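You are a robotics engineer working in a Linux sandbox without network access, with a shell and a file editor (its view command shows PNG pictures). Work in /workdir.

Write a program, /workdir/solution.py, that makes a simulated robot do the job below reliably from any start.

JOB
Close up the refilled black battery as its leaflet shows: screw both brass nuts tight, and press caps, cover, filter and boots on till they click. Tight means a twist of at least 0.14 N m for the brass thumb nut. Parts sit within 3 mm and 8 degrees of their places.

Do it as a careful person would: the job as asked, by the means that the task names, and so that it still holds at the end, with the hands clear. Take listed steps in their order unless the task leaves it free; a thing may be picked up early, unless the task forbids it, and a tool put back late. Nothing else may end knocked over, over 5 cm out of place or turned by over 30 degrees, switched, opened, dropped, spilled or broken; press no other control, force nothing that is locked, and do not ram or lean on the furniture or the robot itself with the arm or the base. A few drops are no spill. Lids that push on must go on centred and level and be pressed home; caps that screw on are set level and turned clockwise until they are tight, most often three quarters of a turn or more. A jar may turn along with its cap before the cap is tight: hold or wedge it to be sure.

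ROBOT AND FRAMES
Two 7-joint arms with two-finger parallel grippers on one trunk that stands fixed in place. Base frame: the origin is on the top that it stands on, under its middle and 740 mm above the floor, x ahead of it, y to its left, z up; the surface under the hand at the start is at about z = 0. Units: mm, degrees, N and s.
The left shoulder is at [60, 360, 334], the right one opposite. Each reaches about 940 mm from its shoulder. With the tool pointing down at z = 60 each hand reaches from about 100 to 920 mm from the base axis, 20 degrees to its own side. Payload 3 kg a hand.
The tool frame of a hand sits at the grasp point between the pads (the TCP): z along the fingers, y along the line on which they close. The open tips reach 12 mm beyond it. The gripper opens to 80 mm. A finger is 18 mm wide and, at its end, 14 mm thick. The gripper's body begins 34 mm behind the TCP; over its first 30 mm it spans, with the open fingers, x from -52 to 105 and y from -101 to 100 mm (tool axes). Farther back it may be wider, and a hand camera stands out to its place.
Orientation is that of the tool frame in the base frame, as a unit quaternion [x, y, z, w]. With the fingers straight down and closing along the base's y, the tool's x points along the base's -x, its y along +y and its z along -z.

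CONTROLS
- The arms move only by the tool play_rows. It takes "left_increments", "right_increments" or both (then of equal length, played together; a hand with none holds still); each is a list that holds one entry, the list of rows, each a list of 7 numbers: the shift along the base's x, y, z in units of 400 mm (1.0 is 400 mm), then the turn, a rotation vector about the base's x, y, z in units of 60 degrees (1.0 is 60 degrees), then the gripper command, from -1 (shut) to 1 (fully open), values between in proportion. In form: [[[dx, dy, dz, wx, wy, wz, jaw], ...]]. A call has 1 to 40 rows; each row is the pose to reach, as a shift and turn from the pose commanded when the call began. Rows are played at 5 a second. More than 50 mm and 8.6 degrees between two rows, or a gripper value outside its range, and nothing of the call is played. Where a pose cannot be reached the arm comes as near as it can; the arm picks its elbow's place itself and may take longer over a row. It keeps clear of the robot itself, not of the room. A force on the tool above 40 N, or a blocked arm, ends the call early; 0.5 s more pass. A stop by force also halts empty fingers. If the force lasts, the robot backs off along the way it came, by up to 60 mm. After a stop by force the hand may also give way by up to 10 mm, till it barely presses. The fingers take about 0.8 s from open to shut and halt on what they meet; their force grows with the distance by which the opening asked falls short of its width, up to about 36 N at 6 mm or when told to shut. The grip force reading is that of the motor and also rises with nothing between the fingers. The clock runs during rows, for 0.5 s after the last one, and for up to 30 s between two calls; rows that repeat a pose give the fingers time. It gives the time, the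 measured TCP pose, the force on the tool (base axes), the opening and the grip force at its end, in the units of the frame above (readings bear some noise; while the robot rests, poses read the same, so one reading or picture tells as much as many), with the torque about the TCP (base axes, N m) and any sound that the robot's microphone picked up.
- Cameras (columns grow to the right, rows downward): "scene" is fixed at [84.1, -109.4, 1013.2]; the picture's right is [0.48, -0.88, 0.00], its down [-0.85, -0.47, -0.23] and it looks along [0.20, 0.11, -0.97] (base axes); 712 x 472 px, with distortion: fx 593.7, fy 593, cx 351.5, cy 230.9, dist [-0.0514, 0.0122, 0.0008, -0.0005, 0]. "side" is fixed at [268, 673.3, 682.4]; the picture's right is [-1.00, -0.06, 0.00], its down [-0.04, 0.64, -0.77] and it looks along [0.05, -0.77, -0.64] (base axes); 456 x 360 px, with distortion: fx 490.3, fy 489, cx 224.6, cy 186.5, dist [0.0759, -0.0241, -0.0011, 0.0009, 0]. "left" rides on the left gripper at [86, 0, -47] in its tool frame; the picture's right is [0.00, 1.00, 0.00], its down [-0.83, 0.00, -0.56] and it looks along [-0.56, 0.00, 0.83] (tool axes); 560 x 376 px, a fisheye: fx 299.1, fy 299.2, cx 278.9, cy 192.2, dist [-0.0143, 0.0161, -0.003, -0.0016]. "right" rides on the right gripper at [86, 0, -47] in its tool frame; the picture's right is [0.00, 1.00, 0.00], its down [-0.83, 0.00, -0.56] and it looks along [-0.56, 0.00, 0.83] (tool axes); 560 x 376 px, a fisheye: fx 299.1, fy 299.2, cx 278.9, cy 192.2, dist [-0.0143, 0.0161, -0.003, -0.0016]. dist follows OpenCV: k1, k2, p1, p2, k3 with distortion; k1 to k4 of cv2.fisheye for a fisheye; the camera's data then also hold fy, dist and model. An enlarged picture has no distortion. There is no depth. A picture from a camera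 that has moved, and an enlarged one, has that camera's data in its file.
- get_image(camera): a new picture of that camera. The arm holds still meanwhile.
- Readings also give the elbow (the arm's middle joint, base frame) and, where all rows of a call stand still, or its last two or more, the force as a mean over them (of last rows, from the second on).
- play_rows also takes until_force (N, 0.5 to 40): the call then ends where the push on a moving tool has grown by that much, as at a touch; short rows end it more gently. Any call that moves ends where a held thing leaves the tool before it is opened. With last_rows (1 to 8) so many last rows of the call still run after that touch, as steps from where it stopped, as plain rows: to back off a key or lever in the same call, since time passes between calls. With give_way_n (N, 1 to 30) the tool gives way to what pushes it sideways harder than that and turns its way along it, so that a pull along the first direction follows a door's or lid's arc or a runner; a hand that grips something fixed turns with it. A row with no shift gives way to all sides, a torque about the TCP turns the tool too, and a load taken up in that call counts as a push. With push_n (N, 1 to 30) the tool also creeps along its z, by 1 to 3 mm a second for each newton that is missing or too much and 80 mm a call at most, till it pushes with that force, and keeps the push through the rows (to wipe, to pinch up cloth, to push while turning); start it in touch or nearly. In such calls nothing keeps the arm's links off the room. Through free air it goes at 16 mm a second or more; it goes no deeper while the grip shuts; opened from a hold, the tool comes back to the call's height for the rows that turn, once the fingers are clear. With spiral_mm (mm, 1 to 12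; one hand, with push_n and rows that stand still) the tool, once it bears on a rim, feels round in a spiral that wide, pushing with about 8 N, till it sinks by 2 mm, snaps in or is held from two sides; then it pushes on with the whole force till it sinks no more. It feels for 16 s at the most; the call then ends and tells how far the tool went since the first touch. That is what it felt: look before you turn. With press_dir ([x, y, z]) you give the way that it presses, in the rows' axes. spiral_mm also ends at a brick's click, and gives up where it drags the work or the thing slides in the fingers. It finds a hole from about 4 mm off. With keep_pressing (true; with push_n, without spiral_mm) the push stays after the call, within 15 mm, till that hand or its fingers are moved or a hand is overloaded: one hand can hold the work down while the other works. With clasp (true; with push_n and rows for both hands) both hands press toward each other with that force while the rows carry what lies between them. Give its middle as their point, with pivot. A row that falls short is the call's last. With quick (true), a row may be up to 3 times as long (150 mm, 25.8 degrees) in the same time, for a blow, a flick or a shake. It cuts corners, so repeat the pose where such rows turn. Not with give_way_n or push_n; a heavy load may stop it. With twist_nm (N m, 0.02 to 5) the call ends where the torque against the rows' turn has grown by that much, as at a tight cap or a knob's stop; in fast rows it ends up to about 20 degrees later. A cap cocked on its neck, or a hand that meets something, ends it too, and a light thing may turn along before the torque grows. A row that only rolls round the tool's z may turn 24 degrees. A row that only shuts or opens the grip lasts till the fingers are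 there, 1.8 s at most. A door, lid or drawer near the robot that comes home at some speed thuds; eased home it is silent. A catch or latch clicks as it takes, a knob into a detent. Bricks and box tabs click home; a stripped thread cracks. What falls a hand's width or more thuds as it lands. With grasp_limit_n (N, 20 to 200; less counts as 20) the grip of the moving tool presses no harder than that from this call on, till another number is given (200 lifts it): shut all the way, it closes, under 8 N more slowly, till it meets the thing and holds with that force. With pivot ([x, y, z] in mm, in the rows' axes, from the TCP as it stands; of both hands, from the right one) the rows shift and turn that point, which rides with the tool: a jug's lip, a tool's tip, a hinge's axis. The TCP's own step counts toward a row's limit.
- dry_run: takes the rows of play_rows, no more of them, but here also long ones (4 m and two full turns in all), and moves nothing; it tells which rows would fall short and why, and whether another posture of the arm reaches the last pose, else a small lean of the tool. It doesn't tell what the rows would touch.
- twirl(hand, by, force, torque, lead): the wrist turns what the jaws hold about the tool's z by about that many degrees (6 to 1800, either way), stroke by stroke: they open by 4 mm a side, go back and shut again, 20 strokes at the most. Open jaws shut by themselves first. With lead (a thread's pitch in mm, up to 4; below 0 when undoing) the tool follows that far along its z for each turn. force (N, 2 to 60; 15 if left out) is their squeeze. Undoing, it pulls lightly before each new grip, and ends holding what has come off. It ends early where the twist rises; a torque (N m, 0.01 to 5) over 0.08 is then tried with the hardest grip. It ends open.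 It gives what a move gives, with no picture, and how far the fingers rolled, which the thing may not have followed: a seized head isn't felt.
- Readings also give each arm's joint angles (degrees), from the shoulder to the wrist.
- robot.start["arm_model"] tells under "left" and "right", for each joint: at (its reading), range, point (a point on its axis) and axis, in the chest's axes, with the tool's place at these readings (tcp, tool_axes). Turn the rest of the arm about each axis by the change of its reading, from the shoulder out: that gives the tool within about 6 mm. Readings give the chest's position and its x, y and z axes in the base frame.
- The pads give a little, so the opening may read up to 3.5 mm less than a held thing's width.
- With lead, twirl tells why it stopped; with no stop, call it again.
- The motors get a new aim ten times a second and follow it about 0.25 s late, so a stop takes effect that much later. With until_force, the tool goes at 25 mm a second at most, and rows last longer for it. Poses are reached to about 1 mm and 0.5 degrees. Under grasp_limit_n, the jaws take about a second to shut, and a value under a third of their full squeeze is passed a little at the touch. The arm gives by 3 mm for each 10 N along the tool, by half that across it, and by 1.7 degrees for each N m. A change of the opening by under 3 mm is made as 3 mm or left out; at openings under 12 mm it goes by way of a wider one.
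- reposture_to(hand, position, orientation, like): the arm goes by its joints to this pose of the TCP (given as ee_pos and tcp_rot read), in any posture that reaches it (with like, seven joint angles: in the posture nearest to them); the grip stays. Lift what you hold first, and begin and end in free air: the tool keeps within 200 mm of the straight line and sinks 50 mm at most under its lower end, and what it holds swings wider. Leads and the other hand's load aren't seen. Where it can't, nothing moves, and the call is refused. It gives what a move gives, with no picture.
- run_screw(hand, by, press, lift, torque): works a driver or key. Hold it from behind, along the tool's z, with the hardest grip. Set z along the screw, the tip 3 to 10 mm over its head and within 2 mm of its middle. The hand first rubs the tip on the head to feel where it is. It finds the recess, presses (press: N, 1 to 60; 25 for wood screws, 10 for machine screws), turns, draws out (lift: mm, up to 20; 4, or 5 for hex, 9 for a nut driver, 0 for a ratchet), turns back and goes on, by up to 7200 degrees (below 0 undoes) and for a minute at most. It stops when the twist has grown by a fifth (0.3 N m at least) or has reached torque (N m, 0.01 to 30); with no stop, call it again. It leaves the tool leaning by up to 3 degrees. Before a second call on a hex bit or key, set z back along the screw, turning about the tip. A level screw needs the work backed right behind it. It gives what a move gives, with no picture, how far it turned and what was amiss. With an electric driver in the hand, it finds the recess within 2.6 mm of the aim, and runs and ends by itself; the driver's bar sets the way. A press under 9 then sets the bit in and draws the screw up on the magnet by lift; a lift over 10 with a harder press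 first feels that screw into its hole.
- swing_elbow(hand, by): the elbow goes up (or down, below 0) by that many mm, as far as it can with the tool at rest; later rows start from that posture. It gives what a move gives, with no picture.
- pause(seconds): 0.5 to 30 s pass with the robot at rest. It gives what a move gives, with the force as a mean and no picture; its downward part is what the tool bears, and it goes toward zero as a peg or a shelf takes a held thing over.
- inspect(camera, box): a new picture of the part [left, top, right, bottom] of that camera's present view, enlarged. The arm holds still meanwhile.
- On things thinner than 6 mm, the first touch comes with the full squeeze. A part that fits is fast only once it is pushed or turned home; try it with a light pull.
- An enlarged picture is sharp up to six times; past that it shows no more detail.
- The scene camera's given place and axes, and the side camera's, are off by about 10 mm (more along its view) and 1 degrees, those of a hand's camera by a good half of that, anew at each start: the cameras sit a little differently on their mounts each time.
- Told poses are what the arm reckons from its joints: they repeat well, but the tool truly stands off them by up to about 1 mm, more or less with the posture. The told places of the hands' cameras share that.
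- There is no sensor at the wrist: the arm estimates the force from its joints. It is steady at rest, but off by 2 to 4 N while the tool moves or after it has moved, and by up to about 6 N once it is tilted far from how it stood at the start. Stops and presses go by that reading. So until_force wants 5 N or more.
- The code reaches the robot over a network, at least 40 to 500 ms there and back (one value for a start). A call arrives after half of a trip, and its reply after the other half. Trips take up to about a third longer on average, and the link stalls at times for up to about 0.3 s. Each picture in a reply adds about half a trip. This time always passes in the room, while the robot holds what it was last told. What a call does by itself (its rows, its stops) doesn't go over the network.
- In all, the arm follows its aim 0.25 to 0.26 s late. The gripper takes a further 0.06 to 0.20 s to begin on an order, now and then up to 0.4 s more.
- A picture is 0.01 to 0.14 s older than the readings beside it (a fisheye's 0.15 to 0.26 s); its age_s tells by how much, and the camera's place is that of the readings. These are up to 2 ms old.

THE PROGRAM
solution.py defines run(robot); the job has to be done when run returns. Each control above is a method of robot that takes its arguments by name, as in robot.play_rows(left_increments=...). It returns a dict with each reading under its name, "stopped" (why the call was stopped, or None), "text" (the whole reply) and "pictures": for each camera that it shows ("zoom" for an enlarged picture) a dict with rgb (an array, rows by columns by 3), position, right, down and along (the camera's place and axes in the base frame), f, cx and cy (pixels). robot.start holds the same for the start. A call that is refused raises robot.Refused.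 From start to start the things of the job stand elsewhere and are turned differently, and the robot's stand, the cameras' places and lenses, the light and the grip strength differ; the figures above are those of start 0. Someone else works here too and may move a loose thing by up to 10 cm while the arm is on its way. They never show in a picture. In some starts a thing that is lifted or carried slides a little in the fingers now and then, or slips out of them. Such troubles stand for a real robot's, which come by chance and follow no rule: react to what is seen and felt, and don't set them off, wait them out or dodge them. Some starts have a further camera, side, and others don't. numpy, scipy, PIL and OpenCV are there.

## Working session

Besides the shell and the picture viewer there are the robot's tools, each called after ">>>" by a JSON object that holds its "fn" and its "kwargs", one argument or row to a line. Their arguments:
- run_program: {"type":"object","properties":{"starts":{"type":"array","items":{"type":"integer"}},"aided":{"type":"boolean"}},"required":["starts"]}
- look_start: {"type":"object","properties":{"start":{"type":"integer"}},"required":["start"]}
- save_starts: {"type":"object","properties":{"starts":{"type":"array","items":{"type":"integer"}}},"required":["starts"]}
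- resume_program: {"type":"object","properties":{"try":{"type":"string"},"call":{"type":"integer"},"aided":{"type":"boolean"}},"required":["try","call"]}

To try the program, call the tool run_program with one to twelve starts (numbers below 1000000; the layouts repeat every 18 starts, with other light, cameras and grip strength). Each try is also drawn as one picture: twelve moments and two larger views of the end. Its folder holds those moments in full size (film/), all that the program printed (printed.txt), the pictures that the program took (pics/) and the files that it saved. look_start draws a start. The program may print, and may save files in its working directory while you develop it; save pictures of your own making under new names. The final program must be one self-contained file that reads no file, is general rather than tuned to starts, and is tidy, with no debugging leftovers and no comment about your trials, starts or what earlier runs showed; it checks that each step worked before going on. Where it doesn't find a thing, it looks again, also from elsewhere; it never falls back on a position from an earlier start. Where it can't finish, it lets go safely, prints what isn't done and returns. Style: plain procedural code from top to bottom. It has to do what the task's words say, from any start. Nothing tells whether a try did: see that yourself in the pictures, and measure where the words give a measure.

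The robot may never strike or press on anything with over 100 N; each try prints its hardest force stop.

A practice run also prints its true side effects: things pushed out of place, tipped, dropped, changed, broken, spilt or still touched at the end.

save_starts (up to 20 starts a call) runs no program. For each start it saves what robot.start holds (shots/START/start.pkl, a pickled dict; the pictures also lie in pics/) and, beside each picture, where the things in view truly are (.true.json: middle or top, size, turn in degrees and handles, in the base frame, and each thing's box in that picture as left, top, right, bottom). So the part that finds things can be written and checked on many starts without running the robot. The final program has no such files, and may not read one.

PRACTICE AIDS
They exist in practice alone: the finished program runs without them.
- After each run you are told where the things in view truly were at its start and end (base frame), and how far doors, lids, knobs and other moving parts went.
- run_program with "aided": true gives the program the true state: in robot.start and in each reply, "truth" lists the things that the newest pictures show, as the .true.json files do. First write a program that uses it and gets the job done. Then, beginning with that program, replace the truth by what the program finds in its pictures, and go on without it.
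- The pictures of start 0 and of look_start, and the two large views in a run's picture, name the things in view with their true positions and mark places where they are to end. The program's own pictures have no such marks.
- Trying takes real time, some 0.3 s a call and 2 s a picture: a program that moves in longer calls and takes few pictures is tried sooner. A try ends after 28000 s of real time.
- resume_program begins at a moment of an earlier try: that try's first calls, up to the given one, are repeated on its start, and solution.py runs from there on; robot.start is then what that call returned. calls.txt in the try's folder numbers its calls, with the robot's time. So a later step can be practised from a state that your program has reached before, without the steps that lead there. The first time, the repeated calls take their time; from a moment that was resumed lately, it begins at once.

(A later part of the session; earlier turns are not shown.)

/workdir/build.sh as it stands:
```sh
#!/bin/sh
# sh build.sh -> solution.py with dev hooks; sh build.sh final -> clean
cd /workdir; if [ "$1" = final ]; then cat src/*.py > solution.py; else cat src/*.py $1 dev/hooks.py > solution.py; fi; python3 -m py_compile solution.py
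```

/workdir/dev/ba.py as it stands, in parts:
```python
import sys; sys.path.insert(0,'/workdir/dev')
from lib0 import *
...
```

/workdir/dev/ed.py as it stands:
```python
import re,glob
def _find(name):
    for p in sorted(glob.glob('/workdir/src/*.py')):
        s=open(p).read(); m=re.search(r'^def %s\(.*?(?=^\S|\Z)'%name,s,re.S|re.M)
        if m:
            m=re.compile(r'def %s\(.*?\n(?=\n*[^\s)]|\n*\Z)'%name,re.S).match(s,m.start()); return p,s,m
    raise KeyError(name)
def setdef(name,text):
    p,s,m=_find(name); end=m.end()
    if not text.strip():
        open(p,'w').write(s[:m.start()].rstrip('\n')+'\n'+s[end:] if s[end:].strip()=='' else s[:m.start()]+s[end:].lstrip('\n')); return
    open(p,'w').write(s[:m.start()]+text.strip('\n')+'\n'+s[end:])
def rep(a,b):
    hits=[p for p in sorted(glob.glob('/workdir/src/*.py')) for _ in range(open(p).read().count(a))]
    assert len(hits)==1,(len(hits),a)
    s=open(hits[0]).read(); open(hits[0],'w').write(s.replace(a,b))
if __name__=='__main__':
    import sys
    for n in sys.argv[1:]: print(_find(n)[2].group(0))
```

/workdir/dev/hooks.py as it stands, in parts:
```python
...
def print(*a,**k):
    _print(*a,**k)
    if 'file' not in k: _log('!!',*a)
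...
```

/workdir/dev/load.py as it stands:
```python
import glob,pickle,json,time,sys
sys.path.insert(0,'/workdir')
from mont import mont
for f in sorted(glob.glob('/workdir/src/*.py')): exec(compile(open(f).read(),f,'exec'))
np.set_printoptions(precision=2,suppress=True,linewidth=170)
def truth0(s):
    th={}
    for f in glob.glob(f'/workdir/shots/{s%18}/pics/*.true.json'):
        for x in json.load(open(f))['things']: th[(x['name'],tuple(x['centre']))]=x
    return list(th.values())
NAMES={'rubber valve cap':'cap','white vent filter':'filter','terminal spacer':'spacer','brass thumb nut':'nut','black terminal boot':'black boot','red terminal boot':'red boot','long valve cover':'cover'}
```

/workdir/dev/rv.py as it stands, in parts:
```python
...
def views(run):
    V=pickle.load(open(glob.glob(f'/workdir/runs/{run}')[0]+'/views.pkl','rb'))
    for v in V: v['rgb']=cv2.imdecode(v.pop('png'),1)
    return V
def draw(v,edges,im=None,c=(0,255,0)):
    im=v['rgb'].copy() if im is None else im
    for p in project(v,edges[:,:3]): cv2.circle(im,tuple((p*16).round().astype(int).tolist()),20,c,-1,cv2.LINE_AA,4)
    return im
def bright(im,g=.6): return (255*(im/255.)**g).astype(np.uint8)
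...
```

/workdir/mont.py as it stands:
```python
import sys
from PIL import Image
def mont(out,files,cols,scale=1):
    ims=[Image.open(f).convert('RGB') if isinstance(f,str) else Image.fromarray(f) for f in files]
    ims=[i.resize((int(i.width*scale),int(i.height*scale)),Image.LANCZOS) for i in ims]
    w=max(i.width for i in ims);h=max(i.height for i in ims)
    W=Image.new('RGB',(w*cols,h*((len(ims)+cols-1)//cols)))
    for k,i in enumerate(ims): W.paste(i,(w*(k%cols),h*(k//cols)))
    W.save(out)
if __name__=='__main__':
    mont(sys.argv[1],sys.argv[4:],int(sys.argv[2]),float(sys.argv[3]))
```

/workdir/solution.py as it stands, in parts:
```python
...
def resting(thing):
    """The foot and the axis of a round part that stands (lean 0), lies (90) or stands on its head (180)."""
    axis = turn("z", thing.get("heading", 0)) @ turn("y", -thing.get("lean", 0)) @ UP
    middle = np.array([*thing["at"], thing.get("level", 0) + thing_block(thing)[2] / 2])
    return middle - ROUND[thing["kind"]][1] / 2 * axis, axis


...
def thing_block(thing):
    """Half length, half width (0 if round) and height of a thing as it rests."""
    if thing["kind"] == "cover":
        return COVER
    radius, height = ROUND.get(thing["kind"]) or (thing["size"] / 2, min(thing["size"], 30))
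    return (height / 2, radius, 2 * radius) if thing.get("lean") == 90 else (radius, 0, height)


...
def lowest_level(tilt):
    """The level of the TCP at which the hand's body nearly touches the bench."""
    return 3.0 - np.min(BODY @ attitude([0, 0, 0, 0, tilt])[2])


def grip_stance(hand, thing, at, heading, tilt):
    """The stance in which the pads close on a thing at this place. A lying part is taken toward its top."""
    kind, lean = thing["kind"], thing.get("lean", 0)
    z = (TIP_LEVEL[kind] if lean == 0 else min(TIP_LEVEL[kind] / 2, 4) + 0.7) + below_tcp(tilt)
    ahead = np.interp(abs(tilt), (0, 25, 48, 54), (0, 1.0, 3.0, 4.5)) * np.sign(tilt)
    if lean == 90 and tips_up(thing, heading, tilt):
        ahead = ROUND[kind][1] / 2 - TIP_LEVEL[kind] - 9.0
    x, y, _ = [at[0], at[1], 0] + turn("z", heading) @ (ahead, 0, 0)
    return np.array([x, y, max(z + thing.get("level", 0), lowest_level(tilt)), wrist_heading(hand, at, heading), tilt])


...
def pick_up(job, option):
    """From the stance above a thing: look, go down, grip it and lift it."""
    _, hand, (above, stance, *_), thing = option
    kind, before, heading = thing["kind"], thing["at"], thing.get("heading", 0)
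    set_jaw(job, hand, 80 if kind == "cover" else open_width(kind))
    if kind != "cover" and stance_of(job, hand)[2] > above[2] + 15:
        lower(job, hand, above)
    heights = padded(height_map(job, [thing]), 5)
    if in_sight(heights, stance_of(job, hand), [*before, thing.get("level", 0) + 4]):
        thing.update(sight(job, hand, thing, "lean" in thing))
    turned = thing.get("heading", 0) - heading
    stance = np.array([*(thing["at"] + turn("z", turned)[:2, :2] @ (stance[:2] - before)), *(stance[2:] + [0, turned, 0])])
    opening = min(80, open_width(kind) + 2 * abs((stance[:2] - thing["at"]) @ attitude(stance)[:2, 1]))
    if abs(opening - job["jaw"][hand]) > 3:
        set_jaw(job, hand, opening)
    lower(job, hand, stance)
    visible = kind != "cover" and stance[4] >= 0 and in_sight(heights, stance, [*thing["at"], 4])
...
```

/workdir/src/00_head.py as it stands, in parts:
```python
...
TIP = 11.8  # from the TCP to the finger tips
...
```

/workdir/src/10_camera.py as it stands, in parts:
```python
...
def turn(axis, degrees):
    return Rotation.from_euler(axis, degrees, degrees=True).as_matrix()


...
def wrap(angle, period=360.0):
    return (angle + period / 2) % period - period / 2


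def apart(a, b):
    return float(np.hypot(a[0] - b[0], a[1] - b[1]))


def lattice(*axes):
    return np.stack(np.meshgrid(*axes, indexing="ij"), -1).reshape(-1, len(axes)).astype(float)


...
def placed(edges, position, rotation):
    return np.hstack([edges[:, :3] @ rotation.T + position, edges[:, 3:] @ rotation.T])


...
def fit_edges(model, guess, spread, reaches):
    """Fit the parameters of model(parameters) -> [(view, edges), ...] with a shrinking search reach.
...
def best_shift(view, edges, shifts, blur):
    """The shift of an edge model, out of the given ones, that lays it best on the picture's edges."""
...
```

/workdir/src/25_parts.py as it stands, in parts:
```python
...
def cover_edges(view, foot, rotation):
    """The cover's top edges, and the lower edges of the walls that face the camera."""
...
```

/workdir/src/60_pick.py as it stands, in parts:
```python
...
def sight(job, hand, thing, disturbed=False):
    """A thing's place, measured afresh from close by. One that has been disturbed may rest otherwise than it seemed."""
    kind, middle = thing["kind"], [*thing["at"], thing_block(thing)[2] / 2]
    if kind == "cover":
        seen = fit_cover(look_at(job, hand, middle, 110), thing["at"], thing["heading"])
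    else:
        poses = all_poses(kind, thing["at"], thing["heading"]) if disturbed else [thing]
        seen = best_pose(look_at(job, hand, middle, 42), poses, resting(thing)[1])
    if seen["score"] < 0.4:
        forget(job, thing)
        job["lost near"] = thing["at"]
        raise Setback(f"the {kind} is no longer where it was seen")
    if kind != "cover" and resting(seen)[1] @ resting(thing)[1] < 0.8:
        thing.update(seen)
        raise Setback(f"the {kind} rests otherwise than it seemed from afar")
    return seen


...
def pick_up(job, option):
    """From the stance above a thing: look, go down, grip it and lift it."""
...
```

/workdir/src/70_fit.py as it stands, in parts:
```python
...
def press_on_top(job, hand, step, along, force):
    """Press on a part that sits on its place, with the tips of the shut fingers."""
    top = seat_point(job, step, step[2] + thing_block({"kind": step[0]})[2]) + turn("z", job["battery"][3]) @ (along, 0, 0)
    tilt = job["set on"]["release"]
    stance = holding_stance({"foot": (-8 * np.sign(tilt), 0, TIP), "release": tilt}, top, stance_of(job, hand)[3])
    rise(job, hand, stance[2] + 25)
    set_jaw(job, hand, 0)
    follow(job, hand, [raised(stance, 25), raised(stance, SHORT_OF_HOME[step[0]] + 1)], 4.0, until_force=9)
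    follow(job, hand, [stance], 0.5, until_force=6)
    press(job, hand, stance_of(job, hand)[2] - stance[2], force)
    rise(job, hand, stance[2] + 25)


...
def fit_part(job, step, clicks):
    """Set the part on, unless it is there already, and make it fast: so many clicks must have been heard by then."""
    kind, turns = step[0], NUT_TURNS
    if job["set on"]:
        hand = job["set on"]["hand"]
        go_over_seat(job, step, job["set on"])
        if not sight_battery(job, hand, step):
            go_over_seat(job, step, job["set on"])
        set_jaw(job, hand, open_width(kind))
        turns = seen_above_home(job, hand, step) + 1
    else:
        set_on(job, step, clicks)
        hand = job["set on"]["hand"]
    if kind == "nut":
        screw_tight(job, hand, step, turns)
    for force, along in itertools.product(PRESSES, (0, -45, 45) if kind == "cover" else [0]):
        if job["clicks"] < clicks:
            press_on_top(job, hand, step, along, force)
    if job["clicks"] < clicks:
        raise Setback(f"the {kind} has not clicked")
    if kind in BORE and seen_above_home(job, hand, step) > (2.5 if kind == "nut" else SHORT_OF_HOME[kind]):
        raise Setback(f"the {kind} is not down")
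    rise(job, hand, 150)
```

```bash
cd /workdir/dev && cat > /tmp/e.py <<'E'
import sys; sys.path.insert(0,'/workdir/dev')
from ed import *
rep('(-8 * np.sign(tilt), 0, TIP)','(-9.3 * np.sign(tilt), 0, TIP)')
rep('''(0, -45, 45) if kind == "cover" else [0]):''','''(0, -45, 45) if kind == "cover" else (0, -1.2, 1.2)):''')
setdef('fit_cover','''
def fit_cover(view, near, heading):
    foot = np.array([near[0], near[1], 0.0])
    edges = cover_edges(view, foot, turn("z", heading))
    span = np.arange(-6, 6.1, 1.0)
    shift = best_shift(view, edges, lattice(span, span, [0]), 2.0)[0]
    edges = edges - [*foot, 0, 0, 0]
    fits = [fit_edges(lambda v: [(view, placed(edges, [v[0], v[1], 0], turn("z", v[2])))], guess, 5.0, (8, 5, 3, 2.5))
            for guess in (foot, foot + shift)]
    values, score = max(fits, key=lambda fit: fit[1])
    return {"kind": "cover", "at": values[:2], "heading": heading + values[2], "score": score}
''')
E
python3 /tmp/e.py; cd ..; sh build.sh; grep -n "fit_cover(" src/*.py; grep -h "sight cover" runs/028*/trace.txt runs/030*/trace.txt | awk '{printf "%s ",$NF}'; cat dev/rv.py | head -40
```

```text
src/25_parts.py:185:def fit_cover(view, near, heading):
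src/25_parts.py:205:            cover = fit_cover(view, middle, angle + 90 * (sides[1] > sides[0]))
src/60_pick.py:90:        seen = fit_cover(look_at(job, hand, middle, 110), thing["at"], thing["heading"])
0.71 0.96 0.71 0.81 0.54 0.7 0.89 0.97 0.73 0.66 0.86 0.73 0.73 0.91 0.56 0.77 0.7 0.77 0.73 0.69 0.81 0.88 0.7 0.74 0.77 0.71 from load import *
def views(run):
    V=pickle.load(open(glob.glob(f'/workdir/runs/{run}')[0]+'/views.pkl','rb'))
    for v in V: v['rgb']=cv2.imdecode(v.pop('png'),1)
    return V
def draw(v,edges,im=None,c=(0,255,0)):
    im=v['rgb'].copy() if im is None else im
    for p in project(v,edges[:,:3]): cv2.circle(im,tuple((p*16).round().astype(int).tolist()),20,c,-1,cv2.LINE_AA,4)
    return im
def bright(im,g=.6): return (255*(im/255.)**g).astype(np.uint8)
if __name__=='__main__':
    V=[v for v in views(sys.argv[1]) if any(w in v['who'] for w in sys.argv[2].split(','))]
    a,b=(int(sys.argv[3]),int(sys.argv[4])) if len(sys.argv)>3 else (0,10**6)
    V=[v for v in V if a<=v['n']<=b][:24]
    print([(v['n'],v['who'].split('<')[0]) for v in V])
    n=len(V); cols=3 if n<=6 else 4 if n<=12 else 6
    mont('pics/m.png',[cv2.putText(bright(v['rgb'],.75),str(v['n']),(5,25),0,.8,(255,255,0),2) for v in V],cols,{3:.9,4:.7,6:.52}[cols])
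```

```bash
cd /workdir/dev && cat > t15.py <<'E'
from rv import *
import os
ims=[]
for r in sorted(glob.glob('/workdir/runs/028*')+glob.glob('/workdir/runs/030*')):
    V=pickle.load(open(r+'/views.pkl','rb'))
    for v in V:
        if v['who'].startswith('sight') and v['width']>75:
            c=[t for t in v['things'] if t['kind']=='cover']; T=[t for t in v['truth'] if 'cover' in t['name']]
            if not c or not T or apart(c[0]['at'],v['tool'][0])>60: continue
            v['rgb']=cv2.imdecode(v['png'],1); c=c[0]
            s=fit_cover(v,c['at'],c['heading']); e=s['at']-T[0]['centre'][:2]
            print(os.path.basename(r),v['n'],(c['at']-T[0]['centre'][:2]).round(1),e.round(1),round(wrap(s['heading']-T[0]['yaw'],180),1),round(s['score'],2))
            if s['score']<.66 or np.abs(e).max()>2: ims.append(draw(v,cover_edges(v,np.r_[s['at'],0],turn('z',s['heading'])),bright(v['rgb'],.8)))
mont('/workdir/pics/m.png',ims[:4],2,1.0)
E
python3 t15.py | paste - -
```

```text
028_start36 342 [-0.3  1.1] [-0.3  1.1] -0.4 0.71	028_start41 267 [-2.7  0.4] [-0.4 -0.4] 0.2 0.96
028_start42 381 [-0.2  0.6] [-0.3 -0.5] 0.2 0.71	028_start43 252 [-0.8  1. ] [-1.4 -2.2] -0.0 0.81
028_start47 320 [-0.9  0.1] [0.1 0.1] 0.3 0.74	028_start47 342 [-0.4  0. ] [ 0.6 -0.1] -0.5 0.7
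028_start48 301 [-0.2  0.9] [0.1 0.8] 0.2 0.89	028_start50 241 [-1.2 -0. ] [-0.5 -0.7] 0.3 0.97
028_start51 321 [-0.2  2.1] [-0.9  0.5] 0.1 0.74	028_start53 304 [-1.   0.4] [-1.  -0.6] 0.2 0.66
030_start54 361 [-1.2  1.1] [-0.7  1.5] -0.1 0.86	030_start55 299 [ 0.7 -5.2] [ 0.  -0.6] -0.1 0.73
030_start55 326 [-0.4 -1.6] [ 0.3 -0.9] 0.3 0.81	030_start56 275 [ 1.  -0.7] [0.3 0.1] -0.1 0.91
030_start57 294 [0.4 0.7] [-0.1 -0.8] 0.5 0.76	030_start57 307 [-0.  -0.6] [-0.2 -0.6] 0.3 0.77
030_start58 255 [-0.  -0.2] [-0.6 -0.7] -0.1 0.7	030_start58 286 [-0.3 -0.7] [0.6 0.7] -0.2 0.83
030_start59 256 [-0.9 -0.3] [-0.8 -1.2] -0.2 0.73	030_start60 258 [-0.6  1. ] [-1.9  0.7] -0.5 0.89
030_start61 262 [0.8 5.6] [-0.6  0.5] 0.2 0.81	030_start62 521 [-1.5  0.2] [-0.2 -0.2] 0.2 0.88
030_start62 550 [0.1 0.1] [ 0.9 -0.2] 0.2 0.39	030_start62 561 [ 0.9 -0.3] [1.6 0.1] -0.1 0.7
030_start63 309 [0.1 1.1] [-0.2 -0.7] -0.4 0.74	030_start64 428 [-0.2  1.3] [ 0.7 -0.1] -0.1 0.77
030_start65 382 [-0.7  0.9] [ 0.2 -0.2] -0.5 0.71	
```

View /workdir/pics/m.png

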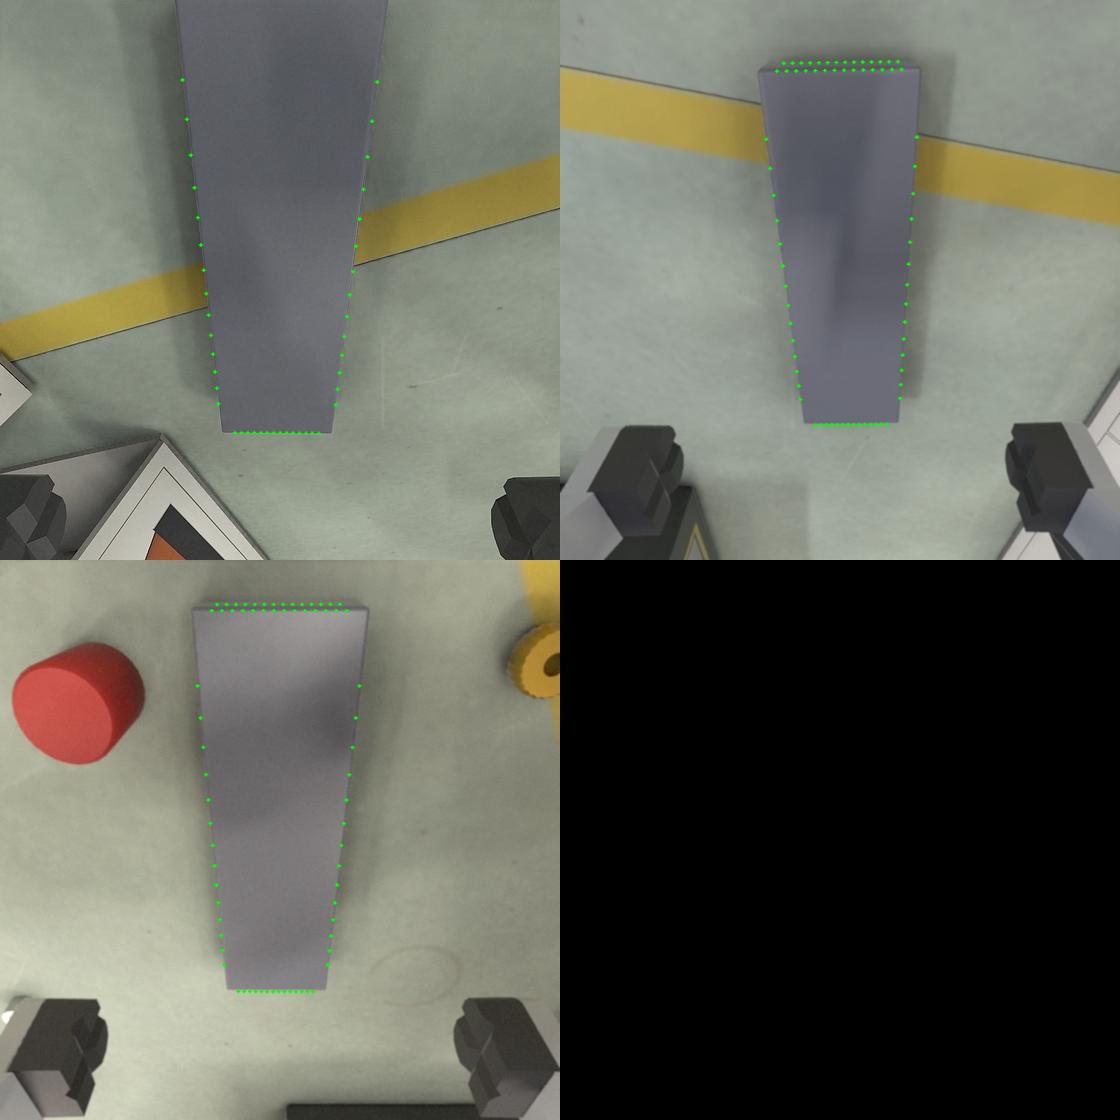

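```bash
cd /workdir/dev && cat > t16.py <<'E'
from rv import *
ims=[]
for r,idx in (('030_start54',(2,5,9)),('030_start57',(0,4,11)),('030_start63',(3,7,13))):
    V=[v for v in pickle.load(open(f'/workdir/runs/{r}/views.pkl','rb')) if v['who'].startswith('sight_battery')]
    for i in idx: ims.append(cv2.imdecode(V[i]['png'],1))
mont('/workdir/pics/m.png',ims,3,.8)
E
python3 t16.py
```

```text
(no output)
```

View /workdir/pics/m.png

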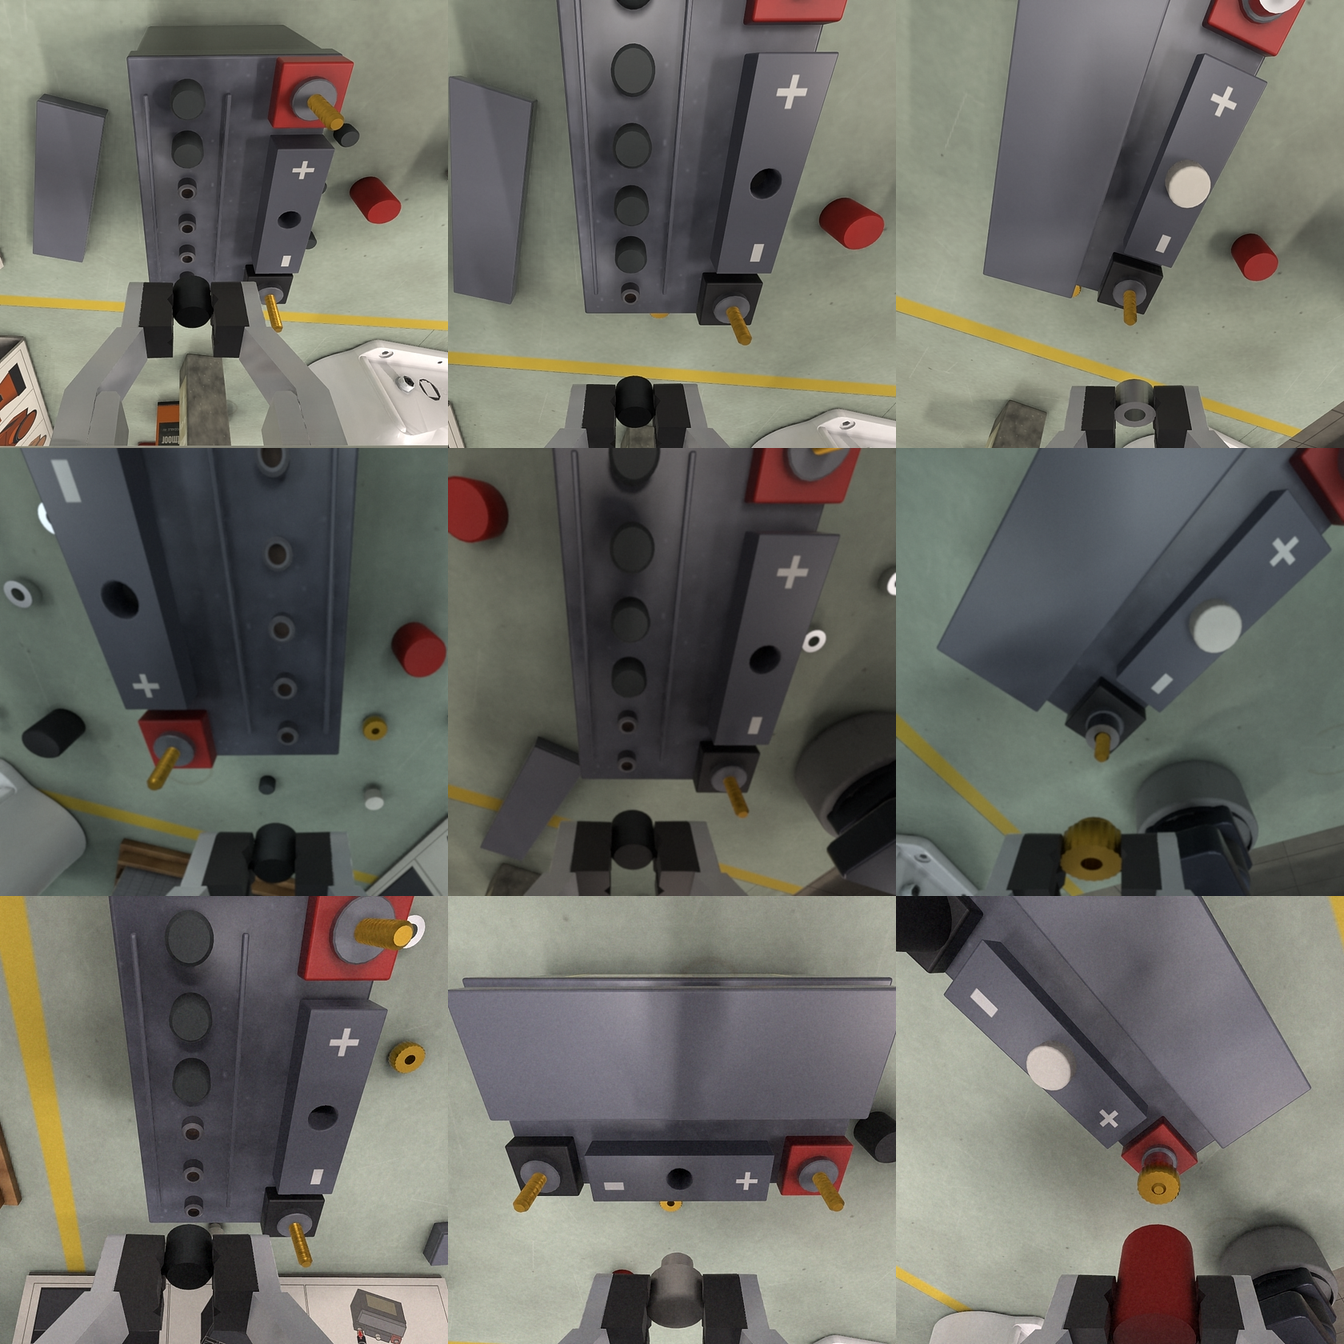

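```bash
cd /workdir/dev && cat > g4.py <<'E'
from load import *
import re,glob,sys
for f in sorted(glob.glob('/workdir/runs/0*/trace.txt')):
    L=open(f).read().split('\n'); B=None; grip=None
    for i,l in enumerate(L):
        m=re.match(r'  battery \[(.*?)\] ([\d.]+)',l)
        if m and float(m[2])>.55: B=np.array(m[1].split(),float)
        m=re.match(r'\d+ ([\d.]+) pick_up.*? \[(.*?)\]',l)
        if m and eval(m[2])[2]<35: grip=(float(m[1]),np.array(eval(m[2])))
        if 'slipped out' in l and B is not None:
            k=i-1
            while not re.match(r'\d+ [\d.]+ ',L[k]) or 'grips_something' in L[k]: k-=1
            m=re.match(r'\d+ ([\d.]+) (\S*).*? \[(.*?)\]',L[k]); p=np.array(eval(m[3])); q=(p-B[:3])@turn('z',B[3])
            print(f.split('/')[3],l.split('the ')[1].split(' slip')[0],m[2][:18],'dt',round(float(m[1])-grip[0],1),'way',round(apart(p,grip[1])),'z',round(p[2]),'off lid',round(max(abs(q[0])-75,abs(q[1])-43.5)))
E
python3 g4.py
```

```text
016_start22 cap measure_hold<recov dt 5.8 way 2 z 170 off lid 84
016_start26 cap measure_hold<pick_ dt 3.3 way 0 z 97 off lid 122
016_start34 cap measure_hold<recov dt 7.7 way 155 z 170 off lid 127
018_start12 cap put_down dt 10.4 way 180 z 24 off lid 148
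018_start12 red boot pick_up dt 2.3 way 1 z 88 off lid 171
021_start19 cap pick_up<fetch dt 1.7 way 0 z 84 off lid 184
021_start20 cap go_over_seat<bring dt 3.8 way 24 z 148 off lid 92
021_start31 cap go_over_seat<bring dt 4.0 way 83 z 163 off lid 55
021_start33 nut take_posture<limbe dt 8.0 way 388 z 349 off lid 441
021_start35 nut pick_up<fetch dt 1.7 way 0 z 84 off lid 108
024_start21 cap go_over_seat<bring dt 3.3 way 62 z 68 off lid 123
024_start26 cap put_down<move_part dt 5.9 way 136 z 52 off lid 101
024_start26 cap go_over_seat<bring dt 16.3 way 94 z 249 off lid 256
024_start26 cap put_down<move_part dt 8.4 way 236 z 54 off lid 172
024_start44 cover put_down<move_part dt 3.6 way 1 z 161 off lid 294
027_start31 cap pick_up<move_part dt 1.2 way 0 z 56 off lid 186
027_start31 nut go_over_seat<bring dt 5.4 way 98 z 173 off lid 48
027_start42 cap put_down<move_part dt 5.7 way 66 z 116 off lid 50
028_start42 cap go_over_seat<bring dt 3.7 way 20 z 85 off lid 129
028_start42 cap put_down<move_part dt 12.6 way 45 z 204 off lid 126
028_start42 black boot pick_up<fetch dt 2.3 way 1 z 66 off lid 115
028_start50 nut go_over_seat<bring dt 3.5 way 22 z 153 off lid 29
028_start50 nut go_over_seat<bring dt 4.7 way 172 z 162 off lid 16
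028_start51 cap pick_up<fetch dt 1.3 way 0 z 54 off lid 265
030_start57 red boot pick_up<move_part dt 2.2 way 0 z 68 off lid 54
030_start58 cover travel<put_down dt 23.4 way 64 z 72 off lid 93
```

```bash
cd /workdir/dev && cat > /tmp/e.py <<'E'
import sys; sys.path.insert(0,'/workdir/dev')
from ed import *
rep('thing.get("level", 0) + thing_block(thing)[2] / 2','thing_block(thing)[2] / 2')
rep('max(z + thing.get("level", 0), lowest_level(tilt))','max(z, lowest_level(tilt))')
rep('[*before, thing.get("level", 0) + 4]','[*before, 4]')
setdef('fit_cover','''
def fit_cover(view, near, heading):
    foot = np.array([near[0], near[1], 0.0])
    edges = cover_edges(view, foot, turn("z", heading))
    span = np.arange(-6, 6.1, 1.0)
    shift = best_shift(view, edges, lattice(span, span, [0]), 2.0)[0]

    def model(values):
        return [(view, placed(edges - [*foot, 0, 0, 0], [*values[:2], 0], turn("z", values[2])))]

    fits = [fit_edges(model, [x, y, 0], 5.0, (8, 5, 3, 2.5)) for x, y, _ in (foot, foot + shift)]
    values, score = max(fits, key=lambda fit: fit[1])
    return {"kind": "cover", "at": values[:2], "heading": heading + values[2], "score": score}
''')
E
python3 /tmp/e.py; cd ..; sh build.sh final; awk 'length>120' solution.py | wc -l;  awk 'length>130' solution.py | wc -l; python3 -m pyflakes solution.py 2>&1 | head; python3 -m black --version; python3 - <<'E'
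import ast,re,collections
s=open('/workdir/solution.py').read(); t=ast.parse(s)
names=[n.name for n in t.body if isinstance(n,ast.FunctionDef)]+[x.id for n in t.body if isinstance(n,ast.Assign) for x in ast.walk(n.targets[0]) if isinstance(x,ast.Name)]
use=collections.Counter(n.id for n in ast.walk(t) if isinstance(n,ast.Name) and isinstance(n.ctx,ast.Load))
print('unused',[n for n in names if not use[n]])
for f in t.body:
    if isinstance(f,ast.FunctionDef):
        st={n.id for n in ast.walk(f) if isinstance(n,ast.Name) and isinstance(n.ctx,ast.Store)}|{a.arg for n in ast.walk(f) if isinstance(n,ast.arguments) for a in n.args}
        ld={n.id for n in ast.walk(f) if isinstance(n,ast.Name) and isinstance(n.ctx,ast.Load)}
        if st-ld-{'_'}: print(f.name,'unused',st-ld-{'_'})
        if st&set(names): print(f.name,'shadows',st&set(names))
E
grep -n '.\{121,\}' solution.py
```

```text
35
5
python3.13: No module named pyflakes
unused ['run']
fit_resting shadows {'search'}
measure_hold unused {'width'}
357:        bores &= cv2.erode(cv2.morphologyEx(yellow.astype(np.uint8), cv2.MORPH_CLOSE, disc(5 * scale)), disc(4 * scale)) > 0
405:    return ["cap", "black boot"] * bool(light < -0.25) + ["spacer"] * bool(light > -0.9) + ["filter"] * bool(light > -0.3)
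413:        return np.median(sample(against_bench(view), project(view, foot + ring_edges(0, 0, height, distance, 16)[:, :3])), 0)
425:    shift = best_shift(view, edges, lattice(*(np.arange(-span, span + 0.01, step) for span in spans)) @ directions, blur)[0]
427:    rest, score = fit_edges(lambda v: [(view, edges + [*(shift + v @ directions), 0, 0, 0])], [0, 0], 5.0, (last + 1.5 * blur, last))
437:        values, score = fit_edges(lambda v: [(view, placed(edges, [*v[:2], 0], turn("z", v[2])))], [*thing["at"], 0], 10.0, (10, 7, 5))
447:    rim, within = (sample(against_bench(view)[..., 0], project(view, ring_edges(*thing["at"], height, distance, 24)[:, :3]))
486:            if (kind in BORE and min(sides) < 28) or (kind in kinds_of_colour(tone) and -5 < min(sides) - 2 * radius < 12):
549:# Points in the tool frame (the knuckle first), each with the distance that the robot keeps it from the arms' first axes.
586:            + np.interp(gap, (-25, -2, 0, 25), (30, 8, 3, 0)) + twist / 150 + max(0, twist - 125) / 8 + min(toward_mast / 15, 6))
670:    """The leaflets, wide white sheets at the back of the bench, lean away from the robot. Gives 0 where there is none."""
674:    front &= ndimage.maximum_filter(ndimage.uniform_filter(np.where(white, 1.0, -1.0) * front, (35, 50)), (1, 50)) > 0.08
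706:        job["explained"] |= footprint(thing["at"], thing.get("heading", 0), length + 13, width and width + 13) & bool(thing["kind"])
781:        before = min((vector + laps * 360 * unit(vector) for laps in (0, -1, 1)), key=lambda v: np.linalg.norm(v - before))
886:    levels = ndimage.maximum_filter1d([stance[2] + overlap(heights, hand_points(hand, stance, load)) for stance in path], 9)
916:    """Lead the hand out into free air on its own side, and bring the arm into a known posture if there is a way to it."""
918:    exits = ([440, 400 * side, 400, 15 * side, 0], [360, 0, 380, here[3], 0], [360, 0, 380, *here[3:]], at_level(here, 300))
953:    """Of options (cost, hand, stances, ...), take the cheapest whose stances are in reach, and go to or over its first."""
1060:    """Small things that touch larger ones in the picture: what is left of the patches when all known things are taken out."""
1077:        same = [thing for thing in things if apart(thing["at"], found["at"]) < 12 or thing["kind"] == found["kind"] == "cover"]
1124:    """Look at a thing's surroundings from all sides, to learn how much room there is. Gives False if that was done before."""
1145:            and (apart(thing["at"], middle) < 470 or ("lean" in thing and not sample(fixed_heights(job), map_cells(thing["at"]))))]
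1302:    stance = np.array([*(thing["at"] + turn("z", turned)[:2, :2] @ (stance[:2] - before)), *(stance[2:] + [0, turned, 0])])
1320:                   "tilt": upright_tilt(thing, *stance[3:]), "release": TIPPING[1] if tips_up(thing, *stance[3:]) else stance[4],
1405:            stances = [np.array([x, y, COVER[2] + TIP, first + heading - cover["heading"], 0]) for x, y, heading in path]
1445:    near = [other for other in job["things"] if other is not thing and other["kind"] and apart(other["at"], thing["at"]) < 150]
1461:        cost = strain(hand, start) + crowding(maps, hand, start, fingers) + crowding(maps, hand, touch, fingers[:0]) + level / 4
1476:    """Once in the job, the battery may go a little aside to let a hand get at a part. Parts in its way are moved first."""
1484:            under = [footprint(part["at"], part.get("heading", 0), *thing_block(part)[:2])[ground].any() for part in parts]
1493:    """End up holding a part upright, in one of the hands at this tilt. Fallen parts and those in tight spots are moved first."""
1533:    """Ways to hold a part on its place, at headings that leave the fingers room: cost, hand, the stances above and at it."""
1550:    """The hands that can best bring a part to this step's place, and their tilt: none, unless an arm's foot is in the way."""
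1624:    top = seat_point(job, step, step[2] + thing_block({"kind": step[0]})[2]) + turn("z", job["battery"][3]) @ (along, 0, 0)
1640:        lambda angle: -195 < joint + HANDS[hand] * angle < 105 and crowding(maps, hand, stance + [0, 0, 0, angle, 0], fingers) < 5,
1700:        edges = cover_edges(view, foot, turn("z", job["battery"][3])) if kind == "cover" else part_edges(view, kind, foot)
python3.13: No module named black
```

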